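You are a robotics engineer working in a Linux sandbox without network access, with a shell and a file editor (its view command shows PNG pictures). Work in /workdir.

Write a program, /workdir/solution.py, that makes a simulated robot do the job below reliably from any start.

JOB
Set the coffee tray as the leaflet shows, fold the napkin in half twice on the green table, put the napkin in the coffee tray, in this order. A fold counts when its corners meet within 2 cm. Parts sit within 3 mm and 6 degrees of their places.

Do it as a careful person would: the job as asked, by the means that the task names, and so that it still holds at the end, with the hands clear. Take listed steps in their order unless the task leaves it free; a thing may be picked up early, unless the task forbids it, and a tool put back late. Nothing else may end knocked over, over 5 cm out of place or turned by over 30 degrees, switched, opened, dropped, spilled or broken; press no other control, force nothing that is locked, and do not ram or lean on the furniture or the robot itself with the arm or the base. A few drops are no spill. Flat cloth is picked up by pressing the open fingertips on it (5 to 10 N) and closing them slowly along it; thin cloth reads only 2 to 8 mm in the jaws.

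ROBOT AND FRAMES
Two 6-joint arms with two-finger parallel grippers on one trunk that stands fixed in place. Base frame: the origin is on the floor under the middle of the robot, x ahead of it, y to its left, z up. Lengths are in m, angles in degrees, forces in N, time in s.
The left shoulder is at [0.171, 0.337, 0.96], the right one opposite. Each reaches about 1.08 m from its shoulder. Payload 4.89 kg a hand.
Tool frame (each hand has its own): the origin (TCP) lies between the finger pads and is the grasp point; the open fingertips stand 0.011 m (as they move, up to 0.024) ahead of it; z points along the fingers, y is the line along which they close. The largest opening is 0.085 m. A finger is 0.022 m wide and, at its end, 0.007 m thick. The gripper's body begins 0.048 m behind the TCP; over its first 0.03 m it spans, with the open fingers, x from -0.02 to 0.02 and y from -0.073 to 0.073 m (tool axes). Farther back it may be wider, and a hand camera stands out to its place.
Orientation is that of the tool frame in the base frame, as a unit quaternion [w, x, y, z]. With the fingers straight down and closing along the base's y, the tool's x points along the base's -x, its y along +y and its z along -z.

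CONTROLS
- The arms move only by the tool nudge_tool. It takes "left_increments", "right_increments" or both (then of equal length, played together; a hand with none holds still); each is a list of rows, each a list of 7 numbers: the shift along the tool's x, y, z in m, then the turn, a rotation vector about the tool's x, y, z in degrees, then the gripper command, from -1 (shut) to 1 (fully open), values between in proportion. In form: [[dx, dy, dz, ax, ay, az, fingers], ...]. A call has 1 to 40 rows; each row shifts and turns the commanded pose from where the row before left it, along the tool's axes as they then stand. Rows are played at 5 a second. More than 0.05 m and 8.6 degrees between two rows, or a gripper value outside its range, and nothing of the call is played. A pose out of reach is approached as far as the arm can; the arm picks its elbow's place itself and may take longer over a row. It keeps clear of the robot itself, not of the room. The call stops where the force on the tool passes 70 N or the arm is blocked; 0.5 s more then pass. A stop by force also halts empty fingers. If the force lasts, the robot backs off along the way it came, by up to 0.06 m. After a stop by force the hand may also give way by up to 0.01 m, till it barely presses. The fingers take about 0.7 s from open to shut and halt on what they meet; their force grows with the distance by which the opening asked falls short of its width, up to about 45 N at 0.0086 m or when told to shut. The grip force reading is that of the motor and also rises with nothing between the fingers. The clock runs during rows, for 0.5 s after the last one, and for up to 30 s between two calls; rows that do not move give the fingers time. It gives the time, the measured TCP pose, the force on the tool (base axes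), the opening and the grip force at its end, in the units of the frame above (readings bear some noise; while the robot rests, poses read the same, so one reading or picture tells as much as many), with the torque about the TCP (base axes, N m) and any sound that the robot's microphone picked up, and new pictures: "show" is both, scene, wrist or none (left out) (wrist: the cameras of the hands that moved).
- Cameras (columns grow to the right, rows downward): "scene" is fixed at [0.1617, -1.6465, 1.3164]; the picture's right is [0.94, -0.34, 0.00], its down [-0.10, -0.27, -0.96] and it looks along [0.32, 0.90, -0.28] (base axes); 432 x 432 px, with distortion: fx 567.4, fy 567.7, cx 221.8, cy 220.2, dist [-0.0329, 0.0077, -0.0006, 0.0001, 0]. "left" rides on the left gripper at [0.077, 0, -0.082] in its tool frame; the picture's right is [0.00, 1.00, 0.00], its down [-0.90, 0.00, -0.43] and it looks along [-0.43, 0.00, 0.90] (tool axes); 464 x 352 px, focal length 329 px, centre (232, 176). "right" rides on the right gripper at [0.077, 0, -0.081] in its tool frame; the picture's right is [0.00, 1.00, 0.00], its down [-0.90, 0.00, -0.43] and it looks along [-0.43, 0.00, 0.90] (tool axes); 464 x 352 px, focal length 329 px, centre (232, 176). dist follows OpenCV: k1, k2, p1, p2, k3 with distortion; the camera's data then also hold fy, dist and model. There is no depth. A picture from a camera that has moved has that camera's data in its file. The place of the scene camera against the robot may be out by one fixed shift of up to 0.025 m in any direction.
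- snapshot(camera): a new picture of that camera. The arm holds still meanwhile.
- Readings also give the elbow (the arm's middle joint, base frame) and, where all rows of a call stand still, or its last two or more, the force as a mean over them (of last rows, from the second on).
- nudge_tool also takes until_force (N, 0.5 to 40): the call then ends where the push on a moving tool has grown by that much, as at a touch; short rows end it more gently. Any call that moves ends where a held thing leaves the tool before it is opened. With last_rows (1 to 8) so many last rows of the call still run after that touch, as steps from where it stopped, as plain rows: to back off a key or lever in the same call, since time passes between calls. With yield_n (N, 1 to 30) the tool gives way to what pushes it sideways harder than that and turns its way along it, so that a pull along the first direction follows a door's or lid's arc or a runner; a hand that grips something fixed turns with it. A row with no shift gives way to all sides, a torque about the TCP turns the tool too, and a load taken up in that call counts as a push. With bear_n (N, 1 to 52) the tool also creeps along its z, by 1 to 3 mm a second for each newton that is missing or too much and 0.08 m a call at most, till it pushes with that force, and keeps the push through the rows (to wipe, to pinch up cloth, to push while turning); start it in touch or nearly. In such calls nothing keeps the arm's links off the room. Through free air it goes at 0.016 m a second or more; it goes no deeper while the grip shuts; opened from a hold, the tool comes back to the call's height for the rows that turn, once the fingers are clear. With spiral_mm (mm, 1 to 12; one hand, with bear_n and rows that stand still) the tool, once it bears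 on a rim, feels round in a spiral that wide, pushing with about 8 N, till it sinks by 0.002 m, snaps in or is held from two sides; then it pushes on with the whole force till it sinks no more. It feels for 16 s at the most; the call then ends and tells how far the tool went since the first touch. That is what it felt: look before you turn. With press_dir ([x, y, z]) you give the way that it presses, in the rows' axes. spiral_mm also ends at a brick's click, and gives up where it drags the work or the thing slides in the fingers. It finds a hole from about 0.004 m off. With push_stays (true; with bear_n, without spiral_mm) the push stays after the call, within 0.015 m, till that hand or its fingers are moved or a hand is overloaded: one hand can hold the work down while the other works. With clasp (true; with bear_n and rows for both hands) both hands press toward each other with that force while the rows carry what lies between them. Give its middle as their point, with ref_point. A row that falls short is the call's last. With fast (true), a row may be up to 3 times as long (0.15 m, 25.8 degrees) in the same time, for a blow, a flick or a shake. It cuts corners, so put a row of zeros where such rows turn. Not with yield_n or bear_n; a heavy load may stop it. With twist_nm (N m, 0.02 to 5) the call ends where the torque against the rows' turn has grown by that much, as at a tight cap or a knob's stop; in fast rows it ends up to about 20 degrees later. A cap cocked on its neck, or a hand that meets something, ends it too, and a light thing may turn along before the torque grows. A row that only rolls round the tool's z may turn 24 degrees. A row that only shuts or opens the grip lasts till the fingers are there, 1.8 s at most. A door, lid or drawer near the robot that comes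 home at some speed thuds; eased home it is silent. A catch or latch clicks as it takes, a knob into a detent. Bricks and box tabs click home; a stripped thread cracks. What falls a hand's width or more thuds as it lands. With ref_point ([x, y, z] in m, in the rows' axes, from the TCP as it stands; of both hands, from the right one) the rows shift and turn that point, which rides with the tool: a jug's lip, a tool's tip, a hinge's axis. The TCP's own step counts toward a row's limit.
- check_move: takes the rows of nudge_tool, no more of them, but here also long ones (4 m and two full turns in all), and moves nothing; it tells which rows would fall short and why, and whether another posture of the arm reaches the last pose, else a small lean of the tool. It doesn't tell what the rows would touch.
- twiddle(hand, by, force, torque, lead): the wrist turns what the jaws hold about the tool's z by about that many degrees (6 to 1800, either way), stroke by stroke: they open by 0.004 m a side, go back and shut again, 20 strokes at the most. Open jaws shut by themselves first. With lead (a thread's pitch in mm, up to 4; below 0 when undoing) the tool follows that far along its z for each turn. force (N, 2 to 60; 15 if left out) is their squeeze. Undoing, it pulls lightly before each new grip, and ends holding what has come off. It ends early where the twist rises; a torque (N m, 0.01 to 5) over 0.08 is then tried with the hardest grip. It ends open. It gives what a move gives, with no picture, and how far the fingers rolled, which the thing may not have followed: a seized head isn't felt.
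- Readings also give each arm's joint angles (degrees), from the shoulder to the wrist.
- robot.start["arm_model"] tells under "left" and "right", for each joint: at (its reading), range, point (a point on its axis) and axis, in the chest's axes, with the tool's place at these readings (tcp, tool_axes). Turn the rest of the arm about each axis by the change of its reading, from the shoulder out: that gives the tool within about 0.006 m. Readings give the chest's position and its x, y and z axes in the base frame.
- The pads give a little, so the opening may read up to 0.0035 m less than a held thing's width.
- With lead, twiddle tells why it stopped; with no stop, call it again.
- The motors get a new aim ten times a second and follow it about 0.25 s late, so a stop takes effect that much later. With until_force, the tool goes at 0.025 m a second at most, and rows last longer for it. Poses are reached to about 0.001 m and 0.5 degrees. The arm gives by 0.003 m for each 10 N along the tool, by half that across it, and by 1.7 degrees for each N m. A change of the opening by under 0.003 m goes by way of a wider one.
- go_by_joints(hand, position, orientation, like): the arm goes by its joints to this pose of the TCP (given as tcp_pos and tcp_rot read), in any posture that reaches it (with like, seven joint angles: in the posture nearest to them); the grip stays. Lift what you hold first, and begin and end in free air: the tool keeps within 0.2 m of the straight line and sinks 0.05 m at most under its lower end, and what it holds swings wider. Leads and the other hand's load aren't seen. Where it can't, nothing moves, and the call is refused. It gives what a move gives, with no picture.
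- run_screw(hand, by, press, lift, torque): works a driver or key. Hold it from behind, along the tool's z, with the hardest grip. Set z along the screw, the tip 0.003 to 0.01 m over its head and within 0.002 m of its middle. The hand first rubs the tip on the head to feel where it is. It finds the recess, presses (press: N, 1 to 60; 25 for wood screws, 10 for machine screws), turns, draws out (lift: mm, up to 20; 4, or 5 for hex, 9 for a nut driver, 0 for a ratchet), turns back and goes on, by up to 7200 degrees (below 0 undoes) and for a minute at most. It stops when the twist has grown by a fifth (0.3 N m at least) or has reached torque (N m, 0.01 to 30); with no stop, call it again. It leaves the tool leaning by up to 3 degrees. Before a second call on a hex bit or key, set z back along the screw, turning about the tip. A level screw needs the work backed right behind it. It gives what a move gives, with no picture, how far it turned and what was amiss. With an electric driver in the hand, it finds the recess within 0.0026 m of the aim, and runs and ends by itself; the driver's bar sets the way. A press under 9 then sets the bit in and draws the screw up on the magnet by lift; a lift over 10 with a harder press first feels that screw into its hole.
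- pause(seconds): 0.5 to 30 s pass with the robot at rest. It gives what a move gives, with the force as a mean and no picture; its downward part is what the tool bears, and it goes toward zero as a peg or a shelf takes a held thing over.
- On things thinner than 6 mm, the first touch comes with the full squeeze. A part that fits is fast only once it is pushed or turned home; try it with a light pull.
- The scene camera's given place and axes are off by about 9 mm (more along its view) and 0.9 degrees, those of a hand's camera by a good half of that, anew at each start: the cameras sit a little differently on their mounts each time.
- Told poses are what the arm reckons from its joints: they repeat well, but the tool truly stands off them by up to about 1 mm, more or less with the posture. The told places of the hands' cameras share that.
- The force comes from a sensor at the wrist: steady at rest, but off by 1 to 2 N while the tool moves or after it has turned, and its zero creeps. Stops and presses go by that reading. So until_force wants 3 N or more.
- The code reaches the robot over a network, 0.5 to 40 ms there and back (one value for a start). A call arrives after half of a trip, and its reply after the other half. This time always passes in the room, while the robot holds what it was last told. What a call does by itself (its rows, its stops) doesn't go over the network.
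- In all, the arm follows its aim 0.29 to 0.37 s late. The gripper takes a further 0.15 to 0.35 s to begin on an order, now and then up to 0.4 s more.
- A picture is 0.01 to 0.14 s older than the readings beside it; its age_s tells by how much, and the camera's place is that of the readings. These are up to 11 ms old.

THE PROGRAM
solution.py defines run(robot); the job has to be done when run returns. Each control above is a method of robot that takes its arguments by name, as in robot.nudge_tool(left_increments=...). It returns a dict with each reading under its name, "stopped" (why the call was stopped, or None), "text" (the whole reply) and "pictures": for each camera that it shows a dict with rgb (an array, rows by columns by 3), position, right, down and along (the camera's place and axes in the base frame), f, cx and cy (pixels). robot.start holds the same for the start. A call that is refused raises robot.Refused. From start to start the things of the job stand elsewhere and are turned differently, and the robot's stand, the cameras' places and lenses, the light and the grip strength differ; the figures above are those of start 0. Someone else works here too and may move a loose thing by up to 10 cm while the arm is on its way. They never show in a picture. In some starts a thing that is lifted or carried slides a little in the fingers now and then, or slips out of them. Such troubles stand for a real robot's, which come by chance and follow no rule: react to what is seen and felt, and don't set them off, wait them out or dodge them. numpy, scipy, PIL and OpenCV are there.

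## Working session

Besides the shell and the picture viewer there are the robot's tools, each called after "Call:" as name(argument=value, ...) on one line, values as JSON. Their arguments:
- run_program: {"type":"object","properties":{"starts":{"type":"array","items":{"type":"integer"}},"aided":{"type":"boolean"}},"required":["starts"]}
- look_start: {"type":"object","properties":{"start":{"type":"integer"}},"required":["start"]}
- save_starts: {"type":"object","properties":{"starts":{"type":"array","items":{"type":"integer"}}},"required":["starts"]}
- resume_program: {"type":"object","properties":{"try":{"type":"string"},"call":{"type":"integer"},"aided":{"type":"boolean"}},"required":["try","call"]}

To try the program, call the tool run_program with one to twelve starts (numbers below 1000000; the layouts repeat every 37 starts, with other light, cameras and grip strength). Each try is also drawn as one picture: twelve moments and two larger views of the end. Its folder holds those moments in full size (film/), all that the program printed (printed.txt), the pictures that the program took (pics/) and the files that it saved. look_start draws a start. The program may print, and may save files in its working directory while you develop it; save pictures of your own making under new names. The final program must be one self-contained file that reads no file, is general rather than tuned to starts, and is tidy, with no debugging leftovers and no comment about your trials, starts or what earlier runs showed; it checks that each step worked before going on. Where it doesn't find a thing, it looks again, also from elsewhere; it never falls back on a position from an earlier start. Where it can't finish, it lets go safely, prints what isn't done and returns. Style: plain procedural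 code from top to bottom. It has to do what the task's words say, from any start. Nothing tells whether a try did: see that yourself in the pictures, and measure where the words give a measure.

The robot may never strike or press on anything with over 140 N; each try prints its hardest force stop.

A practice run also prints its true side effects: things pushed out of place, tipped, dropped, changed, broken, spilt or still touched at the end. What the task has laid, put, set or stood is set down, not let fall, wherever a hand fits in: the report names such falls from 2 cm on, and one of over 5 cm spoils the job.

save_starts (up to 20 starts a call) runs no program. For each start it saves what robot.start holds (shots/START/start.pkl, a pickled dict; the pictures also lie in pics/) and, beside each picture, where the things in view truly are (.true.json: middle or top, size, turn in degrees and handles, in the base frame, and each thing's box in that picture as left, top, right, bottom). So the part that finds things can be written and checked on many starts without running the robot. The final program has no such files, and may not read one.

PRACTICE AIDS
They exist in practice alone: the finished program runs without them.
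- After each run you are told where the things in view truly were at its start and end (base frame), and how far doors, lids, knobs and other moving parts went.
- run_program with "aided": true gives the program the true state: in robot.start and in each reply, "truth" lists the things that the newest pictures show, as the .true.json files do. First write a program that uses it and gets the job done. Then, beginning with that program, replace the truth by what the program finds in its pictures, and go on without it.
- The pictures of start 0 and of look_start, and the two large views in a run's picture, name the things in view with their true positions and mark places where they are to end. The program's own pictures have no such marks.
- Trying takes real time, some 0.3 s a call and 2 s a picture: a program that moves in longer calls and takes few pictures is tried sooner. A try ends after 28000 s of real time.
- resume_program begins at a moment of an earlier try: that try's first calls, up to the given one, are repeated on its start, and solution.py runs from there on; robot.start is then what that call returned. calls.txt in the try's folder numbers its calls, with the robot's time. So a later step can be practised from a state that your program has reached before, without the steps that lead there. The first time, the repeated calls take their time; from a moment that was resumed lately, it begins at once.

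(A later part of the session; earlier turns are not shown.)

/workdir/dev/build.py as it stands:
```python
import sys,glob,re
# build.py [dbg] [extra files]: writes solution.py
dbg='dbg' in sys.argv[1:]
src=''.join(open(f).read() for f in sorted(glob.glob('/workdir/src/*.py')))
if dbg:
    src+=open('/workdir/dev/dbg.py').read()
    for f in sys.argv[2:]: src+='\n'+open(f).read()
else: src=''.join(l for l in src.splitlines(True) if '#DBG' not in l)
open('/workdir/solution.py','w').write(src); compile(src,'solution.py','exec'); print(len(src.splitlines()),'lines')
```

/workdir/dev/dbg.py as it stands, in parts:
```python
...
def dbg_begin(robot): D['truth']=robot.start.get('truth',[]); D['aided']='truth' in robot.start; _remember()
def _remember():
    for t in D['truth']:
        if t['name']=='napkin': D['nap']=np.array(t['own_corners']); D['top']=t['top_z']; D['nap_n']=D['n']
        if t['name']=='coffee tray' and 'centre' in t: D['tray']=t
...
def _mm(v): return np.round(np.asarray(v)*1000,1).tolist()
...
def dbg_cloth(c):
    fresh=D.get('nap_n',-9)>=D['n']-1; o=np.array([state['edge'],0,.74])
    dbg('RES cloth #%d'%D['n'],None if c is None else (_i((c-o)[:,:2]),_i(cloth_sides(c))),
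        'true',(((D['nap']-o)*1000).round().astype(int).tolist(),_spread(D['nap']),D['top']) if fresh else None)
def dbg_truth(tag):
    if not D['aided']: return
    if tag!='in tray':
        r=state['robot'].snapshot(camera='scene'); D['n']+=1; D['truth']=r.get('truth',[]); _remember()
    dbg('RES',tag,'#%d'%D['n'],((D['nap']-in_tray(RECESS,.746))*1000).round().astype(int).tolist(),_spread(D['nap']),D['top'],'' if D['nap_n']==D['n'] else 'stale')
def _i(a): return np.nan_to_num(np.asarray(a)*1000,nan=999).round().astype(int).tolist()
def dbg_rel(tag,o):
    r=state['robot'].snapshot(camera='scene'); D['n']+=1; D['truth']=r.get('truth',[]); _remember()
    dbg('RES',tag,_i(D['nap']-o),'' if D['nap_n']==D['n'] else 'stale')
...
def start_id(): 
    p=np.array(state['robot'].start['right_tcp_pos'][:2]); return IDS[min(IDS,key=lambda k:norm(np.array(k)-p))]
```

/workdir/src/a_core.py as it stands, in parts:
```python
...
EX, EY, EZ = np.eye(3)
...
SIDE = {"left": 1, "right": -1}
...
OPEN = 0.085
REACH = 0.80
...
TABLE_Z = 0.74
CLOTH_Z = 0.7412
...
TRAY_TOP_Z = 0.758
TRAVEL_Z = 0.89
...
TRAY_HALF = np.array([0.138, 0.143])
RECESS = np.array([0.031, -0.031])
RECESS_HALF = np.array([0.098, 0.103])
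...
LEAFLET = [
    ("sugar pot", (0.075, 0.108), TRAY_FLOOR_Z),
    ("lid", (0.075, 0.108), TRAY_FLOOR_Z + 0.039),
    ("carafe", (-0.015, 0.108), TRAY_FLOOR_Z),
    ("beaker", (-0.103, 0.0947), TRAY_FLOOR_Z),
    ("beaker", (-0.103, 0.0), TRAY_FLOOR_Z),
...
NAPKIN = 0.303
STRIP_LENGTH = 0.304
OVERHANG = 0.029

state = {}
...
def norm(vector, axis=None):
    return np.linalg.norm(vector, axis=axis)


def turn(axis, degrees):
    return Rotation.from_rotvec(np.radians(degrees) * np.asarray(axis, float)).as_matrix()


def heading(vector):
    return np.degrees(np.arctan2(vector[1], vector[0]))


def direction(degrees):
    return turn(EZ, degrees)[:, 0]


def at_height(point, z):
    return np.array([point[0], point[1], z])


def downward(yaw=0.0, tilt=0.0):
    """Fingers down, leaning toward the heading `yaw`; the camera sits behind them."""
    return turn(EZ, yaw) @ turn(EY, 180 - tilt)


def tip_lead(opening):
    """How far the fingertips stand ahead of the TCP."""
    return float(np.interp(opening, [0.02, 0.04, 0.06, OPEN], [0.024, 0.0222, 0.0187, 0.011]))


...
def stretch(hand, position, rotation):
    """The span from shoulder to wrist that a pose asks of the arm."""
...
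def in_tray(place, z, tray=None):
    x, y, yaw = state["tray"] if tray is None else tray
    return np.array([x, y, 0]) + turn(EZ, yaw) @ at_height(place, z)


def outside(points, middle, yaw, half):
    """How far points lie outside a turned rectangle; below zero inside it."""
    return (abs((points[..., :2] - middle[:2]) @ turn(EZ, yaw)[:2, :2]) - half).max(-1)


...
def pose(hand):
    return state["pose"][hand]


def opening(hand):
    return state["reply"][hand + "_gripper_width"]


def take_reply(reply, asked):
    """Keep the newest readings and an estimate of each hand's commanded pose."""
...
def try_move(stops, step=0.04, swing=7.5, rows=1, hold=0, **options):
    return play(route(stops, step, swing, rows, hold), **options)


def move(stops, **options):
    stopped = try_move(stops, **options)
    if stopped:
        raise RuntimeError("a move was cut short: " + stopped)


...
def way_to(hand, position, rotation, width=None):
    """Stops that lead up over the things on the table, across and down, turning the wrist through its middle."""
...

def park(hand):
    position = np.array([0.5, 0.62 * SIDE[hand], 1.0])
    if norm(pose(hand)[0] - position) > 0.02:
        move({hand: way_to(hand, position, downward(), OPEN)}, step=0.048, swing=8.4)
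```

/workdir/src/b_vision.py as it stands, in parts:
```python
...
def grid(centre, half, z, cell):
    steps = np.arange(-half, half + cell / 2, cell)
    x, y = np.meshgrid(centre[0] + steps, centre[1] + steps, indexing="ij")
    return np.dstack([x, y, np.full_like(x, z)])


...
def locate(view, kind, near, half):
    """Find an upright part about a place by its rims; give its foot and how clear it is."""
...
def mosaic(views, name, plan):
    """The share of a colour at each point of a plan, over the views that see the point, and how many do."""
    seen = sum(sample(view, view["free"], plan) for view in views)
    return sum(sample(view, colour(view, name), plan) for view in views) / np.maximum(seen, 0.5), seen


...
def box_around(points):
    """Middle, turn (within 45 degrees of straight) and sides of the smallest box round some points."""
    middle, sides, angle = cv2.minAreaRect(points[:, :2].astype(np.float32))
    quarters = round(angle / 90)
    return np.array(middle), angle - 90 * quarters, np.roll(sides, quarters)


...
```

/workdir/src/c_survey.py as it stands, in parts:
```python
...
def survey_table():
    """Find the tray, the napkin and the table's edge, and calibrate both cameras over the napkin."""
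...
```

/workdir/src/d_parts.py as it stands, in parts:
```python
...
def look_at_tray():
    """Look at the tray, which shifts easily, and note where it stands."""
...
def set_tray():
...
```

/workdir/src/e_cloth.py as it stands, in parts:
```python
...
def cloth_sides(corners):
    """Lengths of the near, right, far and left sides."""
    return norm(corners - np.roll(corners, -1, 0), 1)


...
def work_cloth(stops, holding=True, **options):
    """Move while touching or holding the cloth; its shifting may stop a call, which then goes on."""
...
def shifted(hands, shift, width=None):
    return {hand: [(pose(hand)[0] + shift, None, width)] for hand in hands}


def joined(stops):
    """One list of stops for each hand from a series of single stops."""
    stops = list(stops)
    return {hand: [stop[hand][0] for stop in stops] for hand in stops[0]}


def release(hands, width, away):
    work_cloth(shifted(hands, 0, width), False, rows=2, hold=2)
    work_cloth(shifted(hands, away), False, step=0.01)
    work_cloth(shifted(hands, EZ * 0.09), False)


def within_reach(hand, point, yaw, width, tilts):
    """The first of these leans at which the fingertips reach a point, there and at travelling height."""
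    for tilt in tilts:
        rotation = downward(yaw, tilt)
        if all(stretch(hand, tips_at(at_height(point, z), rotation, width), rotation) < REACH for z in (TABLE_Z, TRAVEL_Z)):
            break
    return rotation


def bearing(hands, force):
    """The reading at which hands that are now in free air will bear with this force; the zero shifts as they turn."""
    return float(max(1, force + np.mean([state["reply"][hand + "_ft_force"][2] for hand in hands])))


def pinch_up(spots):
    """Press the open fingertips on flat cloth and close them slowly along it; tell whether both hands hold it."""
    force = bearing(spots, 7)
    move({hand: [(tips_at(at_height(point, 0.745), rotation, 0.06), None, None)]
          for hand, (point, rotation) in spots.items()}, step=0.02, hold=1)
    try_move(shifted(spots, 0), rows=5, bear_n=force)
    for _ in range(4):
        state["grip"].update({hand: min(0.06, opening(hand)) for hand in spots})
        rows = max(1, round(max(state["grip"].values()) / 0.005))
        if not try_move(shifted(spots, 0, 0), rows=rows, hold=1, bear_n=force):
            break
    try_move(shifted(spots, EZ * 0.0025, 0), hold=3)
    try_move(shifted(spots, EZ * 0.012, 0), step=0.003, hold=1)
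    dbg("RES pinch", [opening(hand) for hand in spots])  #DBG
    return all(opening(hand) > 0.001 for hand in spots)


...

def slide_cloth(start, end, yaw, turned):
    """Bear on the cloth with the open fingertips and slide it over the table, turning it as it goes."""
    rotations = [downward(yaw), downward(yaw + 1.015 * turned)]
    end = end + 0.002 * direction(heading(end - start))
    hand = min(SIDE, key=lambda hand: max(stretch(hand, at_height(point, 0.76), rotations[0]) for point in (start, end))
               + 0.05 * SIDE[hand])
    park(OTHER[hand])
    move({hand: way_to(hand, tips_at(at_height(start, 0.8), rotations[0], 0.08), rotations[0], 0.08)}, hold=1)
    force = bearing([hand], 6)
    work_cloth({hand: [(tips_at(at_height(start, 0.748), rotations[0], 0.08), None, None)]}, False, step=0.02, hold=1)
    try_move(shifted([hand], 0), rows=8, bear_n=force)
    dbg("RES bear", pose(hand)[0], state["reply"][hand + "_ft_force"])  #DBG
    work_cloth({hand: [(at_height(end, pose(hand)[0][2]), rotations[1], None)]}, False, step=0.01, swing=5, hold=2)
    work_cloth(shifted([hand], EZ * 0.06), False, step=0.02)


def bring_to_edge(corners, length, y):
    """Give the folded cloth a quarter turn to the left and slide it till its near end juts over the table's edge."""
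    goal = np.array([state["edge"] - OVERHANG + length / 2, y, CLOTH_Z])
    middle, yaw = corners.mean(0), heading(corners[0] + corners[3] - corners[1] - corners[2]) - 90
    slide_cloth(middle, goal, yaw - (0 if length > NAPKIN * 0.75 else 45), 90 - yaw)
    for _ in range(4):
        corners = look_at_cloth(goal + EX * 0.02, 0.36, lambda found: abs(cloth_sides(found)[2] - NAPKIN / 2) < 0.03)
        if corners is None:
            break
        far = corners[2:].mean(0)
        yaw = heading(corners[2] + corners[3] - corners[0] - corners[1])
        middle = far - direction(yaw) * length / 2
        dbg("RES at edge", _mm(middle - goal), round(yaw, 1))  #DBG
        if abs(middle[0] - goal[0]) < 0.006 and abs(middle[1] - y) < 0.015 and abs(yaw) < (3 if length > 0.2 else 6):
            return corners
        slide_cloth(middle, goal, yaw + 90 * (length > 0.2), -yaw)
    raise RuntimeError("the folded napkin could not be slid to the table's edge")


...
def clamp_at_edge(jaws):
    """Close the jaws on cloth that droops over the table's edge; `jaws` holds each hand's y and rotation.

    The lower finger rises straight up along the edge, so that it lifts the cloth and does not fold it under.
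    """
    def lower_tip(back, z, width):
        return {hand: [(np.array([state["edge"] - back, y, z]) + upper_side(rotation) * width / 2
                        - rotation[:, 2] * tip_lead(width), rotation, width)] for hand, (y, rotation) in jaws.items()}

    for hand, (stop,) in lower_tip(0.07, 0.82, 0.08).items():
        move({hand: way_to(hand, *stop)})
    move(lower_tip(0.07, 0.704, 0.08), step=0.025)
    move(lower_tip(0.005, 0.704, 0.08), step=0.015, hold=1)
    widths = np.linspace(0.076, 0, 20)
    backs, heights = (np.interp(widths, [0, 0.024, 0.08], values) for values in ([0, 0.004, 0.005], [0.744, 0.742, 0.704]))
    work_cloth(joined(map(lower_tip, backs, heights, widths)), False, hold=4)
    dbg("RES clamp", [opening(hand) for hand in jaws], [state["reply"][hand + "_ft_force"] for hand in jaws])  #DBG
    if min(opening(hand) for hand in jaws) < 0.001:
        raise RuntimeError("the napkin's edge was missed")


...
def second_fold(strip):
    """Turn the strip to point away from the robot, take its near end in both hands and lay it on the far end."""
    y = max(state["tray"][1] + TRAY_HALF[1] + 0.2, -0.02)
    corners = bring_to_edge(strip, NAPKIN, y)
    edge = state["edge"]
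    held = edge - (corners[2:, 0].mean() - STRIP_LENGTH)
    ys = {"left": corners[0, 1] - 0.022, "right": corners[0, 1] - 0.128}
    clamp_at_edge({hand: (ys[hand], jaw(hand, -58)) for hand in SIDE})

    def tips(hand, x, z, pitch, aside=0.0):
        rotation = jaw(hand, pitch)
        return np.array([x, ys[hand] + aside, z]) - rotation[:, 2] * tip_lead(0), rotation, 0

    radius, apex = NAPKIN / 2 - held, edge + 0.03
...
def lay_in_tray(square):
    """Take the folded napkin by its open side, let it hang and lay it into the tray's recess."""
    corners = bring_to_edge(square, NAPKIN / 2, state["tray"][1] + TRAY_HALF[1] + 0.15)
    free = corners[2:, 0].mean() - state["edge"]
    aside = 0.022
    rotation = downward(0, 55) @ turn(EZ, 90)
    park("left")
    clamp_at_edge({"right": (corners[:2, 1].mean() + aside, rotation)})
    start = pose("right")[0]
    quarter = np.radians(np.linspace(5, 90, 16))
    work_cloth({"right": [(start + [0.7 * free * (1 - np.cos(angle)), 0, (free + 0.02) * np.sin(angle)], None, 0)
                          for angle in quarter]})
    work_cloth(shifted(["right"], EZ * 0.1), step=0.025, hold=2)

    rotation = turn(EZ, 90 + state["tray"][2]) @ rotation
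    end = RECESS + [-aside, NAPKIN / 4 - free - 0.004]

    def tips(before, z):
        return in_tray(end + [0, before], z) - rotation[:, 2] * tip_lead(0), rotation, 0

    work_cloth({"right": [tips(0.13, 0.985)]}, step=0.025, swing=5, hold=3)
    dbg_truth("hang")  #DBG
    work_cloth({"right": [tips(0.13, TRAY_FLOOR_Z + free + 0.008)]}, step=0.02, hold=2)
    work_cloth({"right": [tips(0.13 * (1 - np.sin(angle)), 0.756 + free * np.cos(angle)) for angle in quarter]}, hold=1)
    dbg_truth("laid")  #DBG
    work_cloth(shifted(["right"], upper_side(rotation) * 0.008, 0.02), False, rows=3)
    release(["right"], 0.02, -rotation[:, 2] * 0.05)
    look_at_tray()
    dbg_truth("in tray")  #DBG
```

```bash
cd /workdir; python - <<'EOF'
p='src/e_cloth.py'; s=open(p).read()
a=s.index('def within_reach'); b=s.index('def bearing')
s=s[:a]+s[b:]
a=s.index('def pinch_up'); b=s.index('def slide_cloth')
sl=s[b:s.index('def bring_to_edge')]
s=s[:a]+sl+'''def pinch_up():
    """Press the open fingertips on flat cloth and close them slowly along it; tell whether both hands hold one pleat."""
    force = bearing(SIDE, 6)
    move({hand: [(at_height(pose(hand)[0], 0.745 + tip_lead(PINCH)), None, None)] for hand in SIDE}, step=0.02, hold=1)
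    try_move(shifted(SIDE, 0), rows=5, bear_n=force)
    for _ in range(4):
        state["grip"].update({hand: min(PINCH, opening(hand)) for hand in SIDE})
        rows = max(1, round(max(state["grip"].values()) / 0.005))
        if not try_move(shifted(SIDE, 0, 0), rows=rows, hold=1, bear_n=force):
            break
    try_move(shifted(SIDE, EZ * 0.0025, 0), hold=3)
    try_move(shifted(SIDE, EZ * 0.012, 0), step=0.003, hold=1)
    dbg("RES pinch", [opening(hand) for hand in SIDE])  #DBG
    return all(opening(hand) > 0.001 for hand in SIDE)


def is_spread(corners):
    return abs(cloth_sides(corners) - NAPKIN).max() < 0.025


def take_by_sides():
    """Pinch up the middle of both side edges, after drawing the napkin nearer if they are out of reach."""
    middle = at_height(state["napkin"][0], CLOTH_Z)
    for _ in range(5):
        corners = look_at_cloth(middle, 0.48, is_spread)
        if corners is None:
            raise RuntimeError("the napkin does not lie spread out")
        middle, ends = corners.mean(0), {"left": corners[[0, 3]].mean(0), "right": corners[[1, 2]].mean(0)}
        yaw = heading(ends["left"] - ends["right"])
        spots = {hand: at_height(end - SIDE[hand] * 0.015 * direction(yaw), TRAVEL_Z + 0.02) for hand, end in ends.items()}
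        excess = max(stretch(hand, spot, downward()) for hand, spot in spots.items()) - REACH
        if excess > 0:
            slide_cloth(middle - EX * 0.08, middle - EX * (0.1 + excess), 0, 0)
            middle = middle - EX * (0.02 + excess)
            continue
        for hand in sorted(spots, key=lambda hand: norm(pose(hand)[0] - middle)):
            move({hand: way_to(hand, spots[hand], downward(yaw - 90 + SIDE[hand] * 90), PINCH)}, hold=1)
        again = cloth_corners([look(hand) for hand in SIDE], middle)
        dbg_cloth(again)  #DBG
        if again is None or (norm(again - corners, 1) < 0.012).sum() < 2:
            continue
        if pinch_up():
            return
        move(shifted(SIDE, 0, PINCH), rows=4)
        move(shifted(SIDE, EZ * 0.12))
    raise RuntimeError("the napkin could not be pinched up")


def first_fold():
    """Lift the napkin by its side edges till its halves hang together, and lay it down toward the robot."""
    take_by_sides()
    left, right = (pose(hand)[0] for hand in SIDE)
    y = max((left[1] + right[1]) / 2, state["tray"][1] + TRAY_HALF[1] + 0.18)
    crease = np.array([min(state["edge"] + 0.1, 0.71), y, 0.752])

    def held(ahead, up, pitch):
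        rotations = {hand: turn(EY, pitch) @ downward(SIDE[hand] * 90) for hand in SIDE}
        return {hand: [(crease + [ahead, SIDE[hand] * norm(left - right) / 2, up] - rotation[:, 2] * tip_lead(0), rotation, 0)]
                for hand, rotation in rotations.items()}

    work_cloth(shifted(SIDE, EZ * 0.12, 0), step=0.02)
    work_cloth(held(0.18, 0.178, -10), step=0.02, swing=5, hold=4)
    dbg_rel("free", at_height(crease + [.18, 0, 0], .74))  #DBG
    work_cloth(held(0.18, 0.153, -10), step=0.012, hold=2)
    work_cloth(joined(held(0.17 * share, 0.128 * share, 15 * share - 25) for share in np.linspace(1, 0, 19)),
               step=0.012, hold=1)
    release(SIDE, 0.025, np.array([-0.025, 0, 0.05]))
    strip = look_at_cloth(crease + EX * NAPKIN / 4, 0.36,
                          lambda found: abs(cloth_sides(found) - [NAPKIN, NAPKIN / 2] * 2).max() < 0.025)
    if strip is None:
        raise RuntimeError("the first fold did not come out even")
    return strip


'''+s[s.index('def bring_to_edge'):]
s=s.replace("move(lower_tip(0.005, 0.704, 0.08)","move(lower_tip(0.011, 0.704, 0.08)").replace("([0, 0.004, 0.005], [0.744, 0.742, 0.704])","([SHORT, 0.009, 0.011], [0.744, 0.742, 0.704])")
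s=s.replace("held = edge - (corners[2:, 0].mean() - STRIP_LENGTH)","held = edge - SHORT - (corners[2:, 0].mean() - STRIP_LENGTH)")
s=s.replace('free = corners[2:, 0].mean() - state["edge"]','free = corners[2:, 0].mean() - state["edge"] + SHORT')
open(p,'w').write(s)
p='src/a_core.py'; s=open(p).read()
s=s.replace("OVERHANG = 0.029\n","PINCH = 0.042\nOVERHANG = 0.031\nSHORT = 0.004\n")
open(p,'w').write(s)
EOF
cat > dev/x_pinch.py <<'EOF'
def look_at_cloth(middle,distance,wanted):
    r=state['robot'].snapshot(camera='scene'); D['n']+=1; D['truth']=r.get('truth',[]); _remember()
    dbg('RES true',_i(D['nap']-[state['edge'],0,.74]),D['top'])
    c=D['nap'].copy(); c[:,:2]+=np.random.uniform(-.002,.002,2); D['c']=c
    return c
def cloth_corners(*a): return D['c']
def look(h): pass
def run(robot):
    global PINCH
    state.update(robot=robot, pose={}, green={}, loose=[], placed=[], grip={hand: OPEN for hand in SIDE}, mount={hand: np.zeros(6) for hand in SIDE})
    take_reply(robot.start, {}); dbg_begin(robot)
    t=D['tray']['centre']; state.update(tray=np.array([t[0],t[1],0]),edge=t[0]-.185,napkin=[D['nap'].mean(0)])
    PINCH={13:.042,2:.042,8:.042,7:.042,22:.042,4:.042,5:.034,6:.034,9:.034,11:.048,15:.048,17:.048}.get(start_id(),PINCH); dbg('RES PINCH',PINCH)
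    try:
        first_fold()
    except Exception as e:
        import traceback; dbg('RES ERR',repr(e),[l.strip() for l in traceback.format_exc().splitlines() if 'File' in l])
EOF
python dev/build.py dbg dev/x_pinch.py
```

```text
1323 lines
```

Call:
run_program(starts=[13,2,8,7,22,4,5,6,9,11,15,17], aided=true)

```text
start 13: the program ran to its end; ended at 52 s after 25 calls; force stops 0; side effects: none; picture: runs/028_start13/film.png
truly, at the start (base frame, m): coffee beaker middle [0.805, 0.554, 0.768], turned 17.0 degrees; coffee beaker middle [0.903, 0.3, 0.768], turned 43.0 degrees; coffee beaker middle [0.845, 0.413, 0.768], turned -146.0 degrees; sugar pot middle [0.923, 0.576, 0.763], turned -163.0 degrees; sugar pot lid middle [0.763, 0.245, 0.755], turned 52.0 degrees; milk carafe middle [0.99, 0.397, 0.783], turned -138.0 degrees; napkin middle [0.919, 0.057, 0.74], its own corners [[0.767, 0.219, 0.741], [0.758, -0.083, 0.741], [1.061, -0.098, 0.741], [1.071, 0.204, 0.741]], 100% lying open; green table top [1.035, 0.03, 0.74], turned -90.0 degrees; coffee tray top [0.891, -0.311, 0.746], turned -90.0 degrees; coffee tray middle [0.86, -0.28, 0.749], turned -90.0 degrees
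truly, at the end (base frame, m): coffee beaker middle [0.805, 0.554, 0.768], turned 17.0 degrees; coffee beaker middle [0.903, 0.3, 0.768], turned 43.0 degrees; coffee beaker middle [0.845, 0.413, 0.768], turned -146.0 degrees; sugar pot middle [0.923, 0.576, 0.763], turned -163.0 degrees; sugar pot lid middle [0.763, 0.245, 0.755], turned 52.0 degrees; milk carafe middle [0.99, 0.397, 0.783], turned -138.0 degrees; napkin middle [0.768, 0.057, 0.742], its own corners [[0.838, 0.215, 0.741], [0.839, -0.088, 0.741], [0.841, -0.093, 0.741], [0.838, 0.209, 0.742]], 54% lying open; green table top [1.035, 0.03, 0.74], turned -90.0 degrees; coffee tray top [0.891, -0.311, 0.746], turned -90.0 degrees; coffee tray middle [0.86, -0.28, 0.749], turned -90.0 degrees

start 2: the program ran to its end; ended at 39 s after 18 calls; force stops 0; side effects: none; picture: runs/028_start2/film.png
truly, at the start (base frame, m): coffee beaker middle [0.773, 0.38, 0.768], turned 50.0 degrees; coffee beaker middle [0.731, 0.297, 0.768], turned 147.0 degrees; coffee beaker middle [0.885, 0.443, 0.768], turned -74.0 degrees; sugar pot middle [0.983, 0.382, 0.763], turned -176.0 degrees; sugar pot lid middle [0.85, 0.247, 0.755], turned 75.0 degrees; milk carafe middle [0.776, 0.462, 0.783], turned -116.0 degrees; napkin middle [0.806, 0.041, 0.74], its own corners [[0.644, 0.192, 0.741], [0.655, -0.11, 0.741], [0.958, -0.105, 0.741], [0.947, 0.198, 0.741]], 100% lying open; green table top [0.985, 0.03, 0.74], turned -90.0 degrees; coffee tray top [0.841, -0.311, 0.746], turned -90.0 degrees; coffee tray middle [0.81, -0.28, 0.749], turned -90.0 degrees
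truly, at the end (base frame, m): coffee beaker middle [0.773, 0.38, 0.768], turned 50.0 degrees; coffee beaker middle [0.731, 0.297, 0.768], turned 147.0 degrees; coffee beaker middle [0.885, 0.443, 0.768], turned -74.0 degrees; sugar pot middle [0.983, 0.382, 0.763], turned -176.0 degrees; sugar pot lid middle [0.85, 0.247, 0.755], turned 75.0 degrees; milk carafe middle [0.776, 0.462, 0.783], turned -116.0 degrees; napkin middle [0.768, 0.042, 0.742], its own corners [[0.839, 0.199, 0.741], [0.839, -0.103, 0.741], [0.839, -0.109, 0.741], [0.838, 0.193, 0.742]], 54% lying open; green table top [0.985, 0.03, 0.74], turned -90.0 degrees; coffee tray top [0.841, -0.311, 0.746], turned -90.0 degrees; coffee tray middle [0.81, -0.28, 0.749], turned -90.0 degrees

start 8: the program ran to its end; ended at 41 s after 18 calls; force stops 0; side effects: none; picture: runs/028_start8/film.png
truly, at the start (base frame, m): coffee beaker middle [0.812, 0.334, 0.768], turned -34.0 degrees; coffee beaker middle [0.683, 0.328, 0.768], turned -173.0 degrees; coffee beaker middle [0.693, 0.544, 0.768], turned -128.0 degrees; sugar pot middle [0.693, 0.249, 0.763], turned -133.0 degrees; sugar pot lid middle [0.818, 0.474, 0.755], turned -40.0 degrees; milk carafe middle [0.743, 0.424, 0.783], turned -176.0 degrees; napkin middle [0.827, 0.038, 0.74], its own corners [[0.671, 0.195, 0.741], [0.67, -0.107, 0.741], [0.974, -0.113, 0.741], [0.974, 0.189, 0.741]], 100% lying open; green table top [0.985, 0.03, 0.74], turned -90.0 degrees; coffee tray top [0.841, -0.311, 0.746], turned -90.0 degrees; coffee tray middle [0.81, -0.28, 0.749], turned -90.0 degrees
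truly, at the end (base frame, m): coffee beaker middle [0.812, 0.334, 0.768], turned -34.0 degrees; coffee beaker middle [0.683, 0.328, 0.768], turned -173.0 degrees; coffee beaker middle [0.693, 0.544, 0.768], turned -128.0 degrees; sugar pot middle [0.693, 0.249, 0.763], turned -133.0 degrees; sugar pot lid middle [0.818, 0.474, 0.755], turned -40.0 degrees; milk carafe middle [0.743, 0.424, 0.783], turned -176.0 degrees; napkin middle [0.769, 0.04, 0.742], its own corners [[0.838, 0.198, 0.741], [0.84, -0.105, 0.741], [0.841, -0.111, 0.741], [0.838, 0.191, 0.742]], 55% lying open; green table top [0.985, 0.03, 0.74], turned -90.0 degrees; coffee tray top [0.841, -0.311, 0.746], turned -90.0 degrees; coffee tray middle [0.81, -0.28, 0.749], turned -90.0 degrees

start 7: the program ran to its end; ended at 49 s after 18 calls; force stops 0; side effects: none; picture: runs/028_start7/film.png
truly, at the start (base frame, m): coffee beaker middle [0.703, 0.231, 0.768], turned 29.0 degrees; coffee beaker middle [1.019, 0.412, 0.768], turned -39.0 degrees; coffee beaker middle [0.695, 0.351, 0.768], turned 103.0 degrees; sugar pot middle [0.831, 0.214, 0.763], turned -68.0 degrees; sugar pot lid middle [0.888, 0.351, 0.755], turned -104.0 degrees; milk carafe middle [0.804, 0.468, 0.783], turned 114.0 degrees; napkin middle [0.837, -0.018, 0.74], its own corners [[0.677, 0.135, 0.741], [0.684, -0.167, 0.741], [0.988, -0.165, 0.741], [0.98, 0.137, 0.741]], 100% lying open; green table top [0.985, -0.02, 0.74], turned -90.0 degrees; coffee tray top [0.841, -0.361, 0.746], turned -90.0 degrees; coffee tray middle [0.81, -0.33, 0.749], turned -90.0 degrees
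truly, at the end (base frame, m): coffee beaker middle [0.703, 0.231, 0.768], turned 29.0 degrees; coffee beaker middle [1.019, 0.412, 0.768], turned -39.0 degrees; coffee beaker middle [0.695, 0.351, 0.768], turned 103.0 degrees; sugar pot middle [0.831, 0.214, 0.763], turned -68.0 degrees; sugar pot lid middle [0.888, 0.351, 0.755], turned -104.0 degrees; milk carafe middle [0.804, 0.468, 0.783], turned 114.0 degrees; napkin middle [0.768, -0.008, 0.742], its own corners [[0.838, 0.149, 0.741], [0.84, -0.153, 0.741], [0.841, -0.158, 0.742], [0.837, 0.144, 0.742]], 53% lying open; green table top [0.985, -0.02, 0.74], turned -90.0 degrees; coffee tray top [0.841, -0.361, 0.746], turned -90.0 degrees; coffee tray middle [0.81, -0.33, 0.749], turned -90.0 degrees

start 22: the program ran to its end; ended at 43 s after 18 calls; force stops 0; side effects: none; picture: runs/028_start22/film.png
truly, at the start (base frame, m): coffee beaker middle [0.818, 0.241, 0.768], turned -110.0 degrees; coffee beaker middle [0.974, 0.391, 0.768], turned 144.0 degrees; coffee beaker middle [0.782, 0.48, 0.768], turned 55.0 degrees; sugar pot middle [0.676, 0.307, 0.763], turned 29.0 degrees; sugar pot lid middle [0.899, 0.313, 0.755], turned -98.0 degrees; milk carafe middle [0.772, 0.316, 0.783], turned -103.0 degrees; napkin middle [0.84, -0.005, 0.74], its own corners [[0.695, 0.163, 0.741], [0.673, -0.139, 0.741], [0.976, -0.166, 0.741], [0.997, 0.135, 0.741]], 100% lying open; green table top [0.935, -0.02, 0.74], turned -90.0 degrees; coffee tray top [0.791, -0.361, 0.746], turned -90.0 degrees; coffee tray middle [0.76, -0.33, 0.749], turned -90.0 degrees
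truly, at the end (base frame, m): coffee beaker middle [0.818, 0.241, 0.768], turned -110.0 degrees; coffee beaker middle [0.974, 0.391, 0.768], turned 144.0 degrees; coffee beaker middle [0.782, 0.48, 0.768], turned 55.0 degrees; sugar pot middle [0.676, 0.307, 0.763], turned 29.0 degrees; sugar pot lid middle [0.899, 0.313, 0.755], turned -98.0 degrees; milk carafe middle [0.772, 0.316, 0.783], turned -103.0 degrees; napkin middle [0.734, -0.005, 0.742], its own corners [[0.805, 0.153, 0.741], [0.805, -0.149, 0.741], [0.807, -0.155, 0.741], [0.804, 0.147, 0.742]], 53% lying open; green table top [0.935, -0.02, 0.74], turned -90.0 degrees; coffee tray top [0.791, -0.361, 0.746], turned -90.0 degrees; coffee tray middle [0.76, -0.33, 0.749], turned -90.0 degrees

start 4: the program ran to its end; ended at 47 s after 18 calls; force stops 0; side effects: none; picture: runs/028_start4/film.png
truly, at the start (base frame, m): coffee beaker middle [0.879, 0.397, 0.768], turned 55.0 degrees; coffee beaker middle [0.665, 0.362, 0.768], turned -83.0 degrees; coffee beaker middle [0.697, 0.251, 0.768], turned -93.0 degrees; sugar pot middle [0.786, 0.253, 0.763], turned 154.0 degrees; sugar pot lid middle [0.724, 0.571, 0.755], turned 120.0 degrees; milk carafe middle [0.725, 0.436, 0.783], turned -12.0 degrees; napkin middle [0.768, 0.038, 0.74], its own corners [[0.599, 0.182, 0.741], [0.624, -0.12, 0.741], [0.927, -0.1, 0.741], [0.902, 0.201, 0.741]], 100% lying open; coffee tray top [0.791, -0.311, 0.746], turned -90.0 degrees; coffee tray middle [0.76, -0.28, 0.749], turned -90.0 degrees
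truly, at the end (base frame, m): coffee beaker middle [0.879, 0.397, 0.768], turned 55.0 degrees; coffee beaker middle [0.665, 0.362, 0.768], turned -83.0 degrees; coffee beaker middle [0.697, 0.251, 0.768], turned -93.0 degrees; sugar pot middle [0.786, 0.253, 0.763], turned 154.0 degrees; milk carafe middle [0.725, 0.436, 0.783], turned -12.0 degrees; napkin middle [0.733, 0.043, 0.742], its own corners [[0.803, 0.201, 0.741], [0.805, -0.102, 0.741], [0.806, -0.108, 0.741], [0.802, 0.195, 0.742]], 53% lying open; green table top [0.935, 0.03, 0.74], turned -90.0 degrees; coffee tray top [0.791, -0.311, 0.746], turned -90.0 degrees; coffee tray middle [0.76, -0.28, 0.749], turned -90.0 degrees; leaflet middle [1.067, 0.204, 0.873], turned -85.0 degrees

start 5: the program ran to its end; ended at 60 s after 28 calls; force stops 0; side effects: none; picture: runs/028_start5/film.png
truly, at the start (base frame, m): coffee beaker middle [0.716, 0.305, 0.768], turned 140.0 degrees; coffee beaker middle [0.683, 0.422, 0.768], turned 45.0 degrees; coffee beaker middle [0.925, 0.299, 0.768], turned -42.0 degrees; sugar pot middle [0.803, 0.244, 0.763], turned 65.0 degrees; sugar pot lid middle [0.844, 0.389, 0.755], turned -82.0 degrees; milk carafe middle [0.691, 0.541, 0.783], turned 127.0 degrees; napkin middle [0.805, 0.057, 0.74], its own corners [[0.657, 0.222, 0.741], [0.641, -0.08, 0.741], [0.944, -0.101, 0.741], [0.959, 0.201, 0.741]], 100% lying open; green table top [0.935, 0.03, 0.74], turned -90.0 degrees; coffee tray top [0.791, -0.311, 0.746], turned -90.0 degrees; coffee tray middle [0.76, -0.28, 0.749], turned -90.0 degrees
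truly, at the end (base frame, m): coffee beaker middle [0.716, 0.305, 0.768], turned 140.0 degrees; coffee beaker middle [0.683, 0.422, 0.768], turned 45.0 degrees; coffee beaker middle [0.925, 0.299, 0.768], turned -42.0 degrees; sugar pot middle [0.803, 0.244, 0.763], turned 65.0 degrees; sugar pot lid middle [0.844, 0.389, 0.755], turned -82.0 degrees; milk carafe middle [0.691, 0.541, 0.783], turned 127.0 degrees; napkin middle [0.729, 0.054, 0.743], its own corners [[0.804, 0.204, 0.741], [0.775, -0.097, 0.741], [0.803, -0.097, 0.741], [0.804, 0.205, 0.741]], 52% lying open; green table top [0.935, 0.03, 0.74], turned -90.0 degrees; coffee tray top [0.791, -0.311, 0.746], turned -90.0 degrees; coffee tray middle [0.76, -0.28, 0.749], turned -90.0 degrees

start 6: the program ran to its end; ended at 64 s after 28 calls; force stops 0; side effects: none; picture: runs/028_start6/film.png
truly, at the start (base frame, m): coffee beaker middle [0.766, 0.453, 0.768], turned -93.0 degrees; coffee beaker middle [0.768, 0.21, 0.768], turned 80.0 degrees; coffee beaker middle [0.66, 0.215, 0.768], turned -172.0 degrees; sugar pot middle [0.944, 0.26, 0.763], turned -73.0 degrees; sugar pot lid middle [0.642, 0.415, 0.755], turned 172.0 degrees; milk carafe middle [0.821, 0.334, 0.783], turned 144.0 degrees; napkin middle [0.758, -0.018, 0.74], its own corners [[0.598, 0.136, 0.741], [0.604, -0.167, 0.741], [0.908, -0.166, 0.741], [0.902, 0.137, 0.741]], 100% lying open; green table top [0.935, -0.02, 0.74], turned -90.0 degrees; coffee tray top [0.791, -0.361, 0.746], turned -90.0 degrees; coffee tray middle [0.76, -0.33, 0.749], turned -90.0 degrees
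truly, at the end (base frame, m): coffee beaker middle [0.766, 0.453, 0.768], turned -93.0 degrees; coffee beaker middle [0.768, 0.21, 0.768], turned 80.0 degrees; coffee beaker middle [0.66, 0.215, 0.768], turned -172.0 degrees; sugar pot middle [0.944, 0.26, 0.763], turned -73.0 degrees; sugar pot lid middle [0.642, 0.415, 0.755], turned 172.0 degrees; milk carafe middle [0.821, 0.334, 0.783], turned 144.0 degrees; napkin middle [0.733, -0.005, 0.742], its own corners [[0.807, 0.15, 0.741], [0.796, -0.153, 0.741], [0.804, -0.157, 0.742], [0.802, 0.145, 0.742]], 53% lying open; green table top [0.935, -0.02, 0.74], turned -90.0 degrees; coffee tray top [0.791, -0.361, 0.746], turned -90.0 degrees; coffee tray middle [0.76, -0.33, 0.749], turned -90.0 degrees

start 9: the program ran to its end; ended at 44 s after 18 calls; force stops 0; side effects: none; picture: runs/028_start9/film.png
truly, at the start (base frame, m): coffee beaker middle [0.642, 0.37, 0.768], turned -168.0 degrees; coffee beaker middle [0.714, 0.285, 0.768], turned 173.0 degrees; coffee beaker middle [0.733, 0.206, 0.768], turned 114.0 degrees; sugar pot middle [0.854, 0.248, 0.763], turned 171.0 degrees; sugar pot lid middle [0.765, 0.455, 0.755], turned 45.0 degrees; milk carafe middle [0.869, 0.414, 0.783], turned -48.0 degrees; napkin middle [0.786, 0.004, 0.74], its own corners [[0.622, 0.154, 0.741], [0.636, -0.148, 0.741], [0.94, -0.14, 0.741], [0.926, 0.162, 0.741]], 100% lying open; green table top [0.935, -0.02, 0.74], turned -90.0 degrees; coffee tray top [0.791, -0.361, 0.746], turned -90.0 degrees; coffee tray middle [0.76, -0.33, 0.749], turned -90.0 degrees
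truly, at the end (base frame, m): coffee beaker middle [0.642, 0.37, 0.768], turned -168.0 degrees; coffee beaker middle [0.714, 0.285, 0.768], turned 173.0 degrees; coffee beaker middle [0.733, 0.206, 0.768], turned 114.0 degrees; sugar pot middle [0.854, 0.248, 0.763], turned 171.0 degrees; sugar pot lid middle [0.765, 0.455, 0.755], turned 45.0 degrees; milk carafe middle [0.869, 0.414, 0.783], turned -48.0 degrees; napkin middle [0.734, 0.001, 0.743], its own corners [[0.808, 0.159, 0.741], [0.799, -0.144, 0.741], [0.802, -0.152, 0.741], [0.798, 0.149, 0.742]], 52% lying open; green table top [0.935, -0.02, 0.74], turned -90.0 degrees; coffee tray middle [0.76, -0.33, 0.749], turned -90.0 degrees; leaflet middle [1.083, 0.137, 0.873], turned -84.0 degrees

start 11: the program ran to its end; ended at 42 s after 18 calls; force stops 0; side effects: none; picture: runs/028_start11/film.png
truly, at the start (base frame, m): coffee beaker middle [0.64, 0.257, 0.768], turned 98.0 degrees; coffee beaker middle [0.613, 0.377, 0.768], turned 143.0 degrees; coffee beaker middle [0.704, 0.511, 0.768], turned -69.0 degrees; sugar pot middle [0.798, 0.389, 0.763], turned -154.0 degrees; sugar pot lid middle [0.809, 0.523, 0.755], turned -113.0 degrees; milk carafe middle [0.743, 0.266, 0.783], turned 41.0 degrees; napkin middle [0.746, 0.03, 0.74], its own corners [[0.585, 0.182, 0.741], [0.594, -0.12, 0.741], [0.897, -0.116, 0.741], [0.888, 0.186, 0.741]], 100% lying open; green table top [0.935, 0.03, 0.74], turned -90.0 degrees; coffee tray top [0.791, -0.311, 0.746], turned -90.0 degrees; coffee tray middle [0.76, -0.28, 0.749], turned -90.0 degrees
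truly, at the end (base frame, m): coffee beaker middle [0.64, 0.257, 0.768], turned 98.0 degrees; coffee beaker middle [0.613, 0.377, 0.768], turned 143.0 degrees; coffee beaker middle [0.704, 0.511, 0.768], turned -69.0 degrees; sugar pot middle [0.798, 0.389, 0.763], turned -154.0 degrees; sugar pot lid middle [0.809, 0.523, 0.755], turned -113.0 degrees; milk carafe middle [0.743, 0.266, 0.783], turned 41.0 degrees; napkin middle [0.733, 0.041, 0.742], its own corners [[0.803, 0.199, 0.741], [0.805, -0.104, 0.741], [0.805, -0.11, 0.741], [0.802, 0.192, 0.742]], 54% lying open; green table top [0.935, 0.03, 0.74], turned -90.0 degrees; coffee tray middle [0.76, -0.28, 0.749], turned -90.0 degrees

start 15: the program ran to its end; ended at 44 s after 18 calls; force stops 0; side effects: none; picture: runs/028_start15/film.png
truly, at the start (base frame, m): coffee beaker middle [0.759, 0.24, 0.768], turned -17.0 degrees; coffee beaker middle [0.628, 0.317, 0.768], turned 89.0 degrees; coffee beaker middle [0.709, 0.477, 0.768], turned -53.0 degrees; sugar pot middle [1.004, 0.287, 0.763], turned 30.0 degrees; sugar pot lid middle [0.64, 0.219, 0.755], turned -126.0 degrees; milk carafe middle [0.743, 0.387, 0.783], turned -102.0 degrees; napkin middle [0.765, 0.018, 0.74], its own corners [[0.607, 0.173, 0.741], [0.61, -0.129, 0.741], [0.914, -0.131, 0.741], [0.91, 0.171, 0.741]], 100% lying open; green table top [0.935, -0.02, 0.74], turned -90.0 degrees; coffee tray middle [0.76, -0.33, 0.749], turned -90.0 degrees
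truly, at the end (base frame, m): coffee beaker middle [0.759, 0.24, 0.768], turned -17.0 degrees; coffee beaker middle [0.628, 0.317, 0.768], turned 89.0 degrees; coffee beaker middle [0.709, 0.477, 0.768], turned -53.0 degrees; sugar pot middle [1.004, 0.287, 0.763], turned 30.0 degrees; sugar pot lid middle [0.64, 0.219, 0.755], turned -126.0 degrees; milk carafe middle [0.743, 0.387, 0.783], turned -102.0 degrees; napkin middle [0.734, 0.018, 0.742], its own corners [[0.803, 0.176, 0.741], [0.806, -0.126, 0.741], [0.806, -0.133, 0.741], [0.804, 0.17, 0.742]], 52% lying open; green table top [0.935, -0.02, 0.74], turned -90.0 degrees; coffee tray top [0.791, -0.361, 0.746], turned -90.0 degrees; coffee tray middle [0.76, -0.33, 0.749], turned -90.0 degrees; leaflet middle [1.059, -0.103, 0.873], turned -91.0 degrees

start 17: the program ran to its end; ended at 44 s after 18 calls; force stops 0; side effects: none; picture: runs/028_start17/film.png
truly, at the start (base frame, m): coffee beaker middle [0.673, 0.361, 0.768], turned 173.0 degrees; coffee beaker middle [0.914, 0.311, 0.768], turned -24.0 degrees; coffee beaker middle [0.779, 0.413, 0.768], turned 6.0 degrees; sugar pot middle [0.791, 0.557, 0.763], turned -179.0 degrees; sugar pot lid middle [0.697, 0.588, 0.755], turned -37.0 degrees; milk carafe middle [0.781, 0.331, 0.783], turned 75.0 degrees; napkin middle [0.787, 0.087, 0.74], its own corners [[0.627, 0.241, 0.741], [0.633, -0.061, 0.741], [0.937, -0.061, 0.741], [0.931, 0.241, 0.741]], 100% lying open; green table top [0.935, 0.08, 0.74], turned -90.0 degrees; coffee tray top [0.791, -0.261, 0.746], turned -90.0 degrees; coffee tray middle [0.76, -0.23, 0.749], turned -90.0 degrees
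truly, at the end (base frame, m): coffee beaker middle [0.673, 0.361, 0.768], turned 173.0 degrees; coffee beaker middle [0.914, 0.311, 0.768], turned -24.0 degrees; coffee beaker middle [0.779, 0.413, 0.768], turned 6.0 degrees; sugar pot middle [0.791, 0.557, 0.763], turned -179.0 degrees; sugar pot lid middle [0.697, 0.588, 0.755], turned -37.0 degrees; milk carafe middle [0.781, 0.331, 0.783], turned 75.0 degrees; napkin middle [0.734, 0.09, 0.742], its own corners [[0.802, 0.248, 0.741], [0.806, -0.055, 0.741], [0.807, -0.06, 0.742], [0.802, 0.242, 0.742]], 54% lying open; green table top [0.935, 0.08, 0.74], turned -90.0 degrees; coffee tray top [0.791, -0.261, 0.746], turned -90.0 degrees; coffee tray middle [0.76, -0.23, 0.749], turned -90.0 degrees
```

```bash
cd /workdir; for s in 13 2 8 7 22 4 5 6 9 11 15 17; do echo == $s; grep RES runs/028_start$s/log.txt | grep -v "cloth" | cut -c1-230 | sed 2d; done
```

```text
== 13
RES PINCH 0.042
RES bear [0.8361 0.0599 0.7531] [-1.0, -0.8, 6.1]
RES true [[42, 218, 1], [32, -85, 1], [336, -99, 1], [345, 202, 1]] 0.742
RES pinch [0.0019, 0.0019]
RES free [[5, 154, 58], [-1, -148, 57], [5, -153, 60], [19, 148, 63]] 
RES true [[163, 215, 1], [164, -88, 1], [166, -93, 1], [163, 209, 2]] 0.759
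== 2
RES PINCH 0.042
RES pinch [0.0019, 0.0019]
RES free [[-10, 154, 58], [-2, -148, 57], [5, -153, 60], [13, 149, 63]] 
RES true [[214, 199, 1], [214, -103, 1], [214, -109, 1], [213, 193, 2]] 0.759
== 8
RES PINCH 0.042
RES pinch [0.0021, 0.0021]
RES free [[2, 156, 57], [0, -147, 56], [2, -152, 59], [19, 149, 63]] 
RES true [[213, 198, 1], [215, -105, 1], [216, -111, 1], [213, 191, 2]] 0.759
== 7
RES PINCH 0.042
RES pinch [0.0019, 0.0019]
RES free [[3, 155, 58], [0, -147, 57], [2, -152, 59], [16, 149, 64]] 
RES true [[213, 149, 1], [215, -153, 1], [216, -158, 2], [212, 144, 2]] 0.759
== 22
RES PINCH 0.042
RES pinch [0.002, 0.002]
RES free [[-9, 152, 56], [0, -150, 58], [6, -155, 60], [19, 146, 62]] 
RES true [[230, 153, 1], [230, -149, 1], [232, -155, 1], [229, 147, 2]] 0.759
== 4
RES PINCH 0.042
RES pinch [0.002, 0.002]
RES free [[1, 156, 58], [1, -146, 57], [4, -152, 59], [18, 150, 64]] 
RES true [[228, 201, 1], [230, -102, 1], [231, -108, 1], [227, 195, 2]] 0.759
== 5
RES PINCH 0.034
RES pinch [0.0, 0.0016]
RES true [[103, 227, 1], [73, -75, 1], [345, -114, 1], [390, 184, 1]] 0.758
RES pinch [0.0024, 0.0016]
RES free [[-8, 155, 56], [-17, -148, 70], [13, -147, 63], [3, 152, 61]] 
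RES true [[229, 204, 1], [200, -97, 1], [228, -97, 1], [229, 205, 1]] 0.764
== 6
RES PINCH 0.034
RES pinch [0.0, 0.0015]
RES true [[35, 141, 1], [30, -161, 1], [311, -181, 1], [332, 121, 1]] 0.756
RES pinch [0.0024, 0.0024]
RES free [[12, 158, 56], [-24, -141, 66], [-11, -149, 61], [16, 151, 63]] 
RES true [[232, 150, 1], [221, -153, 1], [229, -157, 2], [227, 145, 2]] 0.759
== 9
RES PINCH 0.034
RES pinch [0.0011, 0.0019]
RES free [[7, 152, 54], [-5, -150, 59], [1, -154, 61], [8, 134, 73]] 
RES true [[233, 159, 1], [224, -144, 1], [227, -152, 1], [223, 149, 2]] 0.768
== 11
RES PINCH 0.048
RES pinch [0.0019, 0.0019]
RES free [[4, 155, 59], [1, -147, 56], [1, -153, 58], [15, 149, 65]] 
RES true [[228, 199, 1], [230, -104, 1], [230, -110, 1], [227, 192, 2]] 0.759
== 15
RES PINCH 0.048
RES pinch [0.0023, 0.002]
RES free [[2, 155, 59], [-4, -147, 56], [3, -153, 59], [18, 148, 63]] 
RES true [[228, 176, 1], [231, -126, 1], [231, -133, 1], [229, 170, 2]] 0.759
== 17
RES PINCH 0.048
RES pinch [0.002, 0.002]
RES free [[1, 153, 57], [-2, -150, 57], [2, -155, 60], [16, 147, 62]] 
RES true [[227, 248, 1], [231, -55, 1], [232, -60, 2], [227, 242, 2]] 0.759
```

```bash
cd /workdir; sed -i 's/^PINCH = 0.042/PINCH = 0.046/' src/a_core.py; python - <<'EOF'
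p='src/e_cloth.py'; s=open(p).read()
s=s.replace('''    look_at_tray()
    dbg_truth("in tray")  #DBG
''','')
s=s.replace("end = RECESS + [-aside, NAPKIN / 4 - free - 0.004]","end = RECESS + [-aside, NAPKIN / 4 - free]")
open(p,'w').write(s)
open('src/z_main.py','w').write('''

# ----------------------------------------------------------------- the job

def check_tray():
    """See that every part still stands in its place and that the napkin lies folded within the recess."""
    view = look_at_tray()
    dbg_truth("in tray")  #DBG
    plan = grid(in_tray(RECESS, 0), 0.16, TRAY_TOP_Z, 0.002)
    cloth = plan[cv2.erode(mosaic([view], "red", plan)[0], np.ones((3, 3), np.uint8)) > 0.5]
    dbg("RES final", len(cloth), len(cloth) and (box_around(cloth), outside(cloth, in_tray(RECESS, 0), state["tray"][2], RECESS_HALF).max()))  #DBG
    if len(cloth) < 300 or outside(cloth, in_tray(RECESS, 0), state["tray"][2], RECESS_HALF).max() > 0.01:
        raise RuntimeError("the napkin does not lie within the tray's recess")
    if abs(box_around(cloth)[2] - NAPKIN / 2).max() > 0.035:
        raise RuntimeError("the napkin did not stay folded")
    for kind, place, z in LEAFLET[1:]:
        foot, clear = locate(view, kind, in_tray(place, z), 0.008)
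        dbg("RES final", kind, round(clear, 2), _mm(foot - in_tray(place, z)))  #DBG
        if clear < 0.35 or norm(foot - in_tray(place, z)) > 0.005:
            raise RuntimeError(f"the {kind} was not seen in its place at the end")


def stand_down():
    """Lower whatever is held until it rests, let go and draw the hands back."""
    holding = [hand for hand in SIDE if opening(hand) > state["grip"][hand] + 0.001]
    if holding:
        drop = min(pose(hand)[0][2] for hand in holding) - TABLE_Z - 0.02
        try_move(shifted(holding, -EZ * max(drop, 0)), step=0.01, until_force=5)
    for hand in SIDE:
        if pose(hand)[0][2] < TRAVEL_Z - 0.002:
            try_move(shifted([hand], 0, min(OPEN, opening(hand) + 0.016)), rows=3, hold=2)
            try_move(shifted([hand], -0.07 * pose(hand)[1][:, 2]), step=0.012)


def run(robot):
    state.update(robot=robot, pose={}, green={}, loose=[], placed=[], grip={hand: OPEN for hand in SIDE},
                 mount={hand: np.zeros(6) for hand in SIDE})
    take_reply(robot.start, {})
    dbg_begin(robot)  #DBG
    to_do = ["set the coffee tray", "fold the napkin twice", "lay the napkin in the tray"]
    try:
        survey_table()
        set_tray()
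        to_do.pop(0)
        square = second_fold(first_fold())
        to_do.pop(0)
        lay_in_tray(square)
        check_tray()
        print("Done: the tray is set and the folded napkin lies in it.")
    except (RuntimeError, robot.Refused) as trouble:
        print(f"Stopped because {trouble}. Not done: {', '.join(to_do)}.")
        dbg("RES ERR", trouble)  #DBG
        stand_down()
    for hand in SIDE:
        try_move({hand: way_to(hand, rest_place(hand), downward(), OPEN)}, step=0.048, swing=8.4)
''')
p='src/a_core.py'; s=open(p).read()
s=s.replace('''def park(hand):
    position = np.array([0.5, 0.62 * SIDE[hand], 1.0])
    if norm(pose(hand)[0] - position) > 0.02:
        move({hand: way_to(hand, position, downward(), OPEN)}, step=0.048, swing=8.4)''','''def rest_place(hand):
    return np.array([0.5, 0.62 * SIDE[hand], 1.0])


def park(hand):
    if norm(pose(hand)[0] - rest_place(hand)) > 0.02:
        move({hand: way_to(hand, rest_place(hand), downward(), OPEN)}, step=0.048, swing=8.4)''')
open(p,'w').write(s)
EOF
python dev/build.py dbg
```

```text
1348 lines
```

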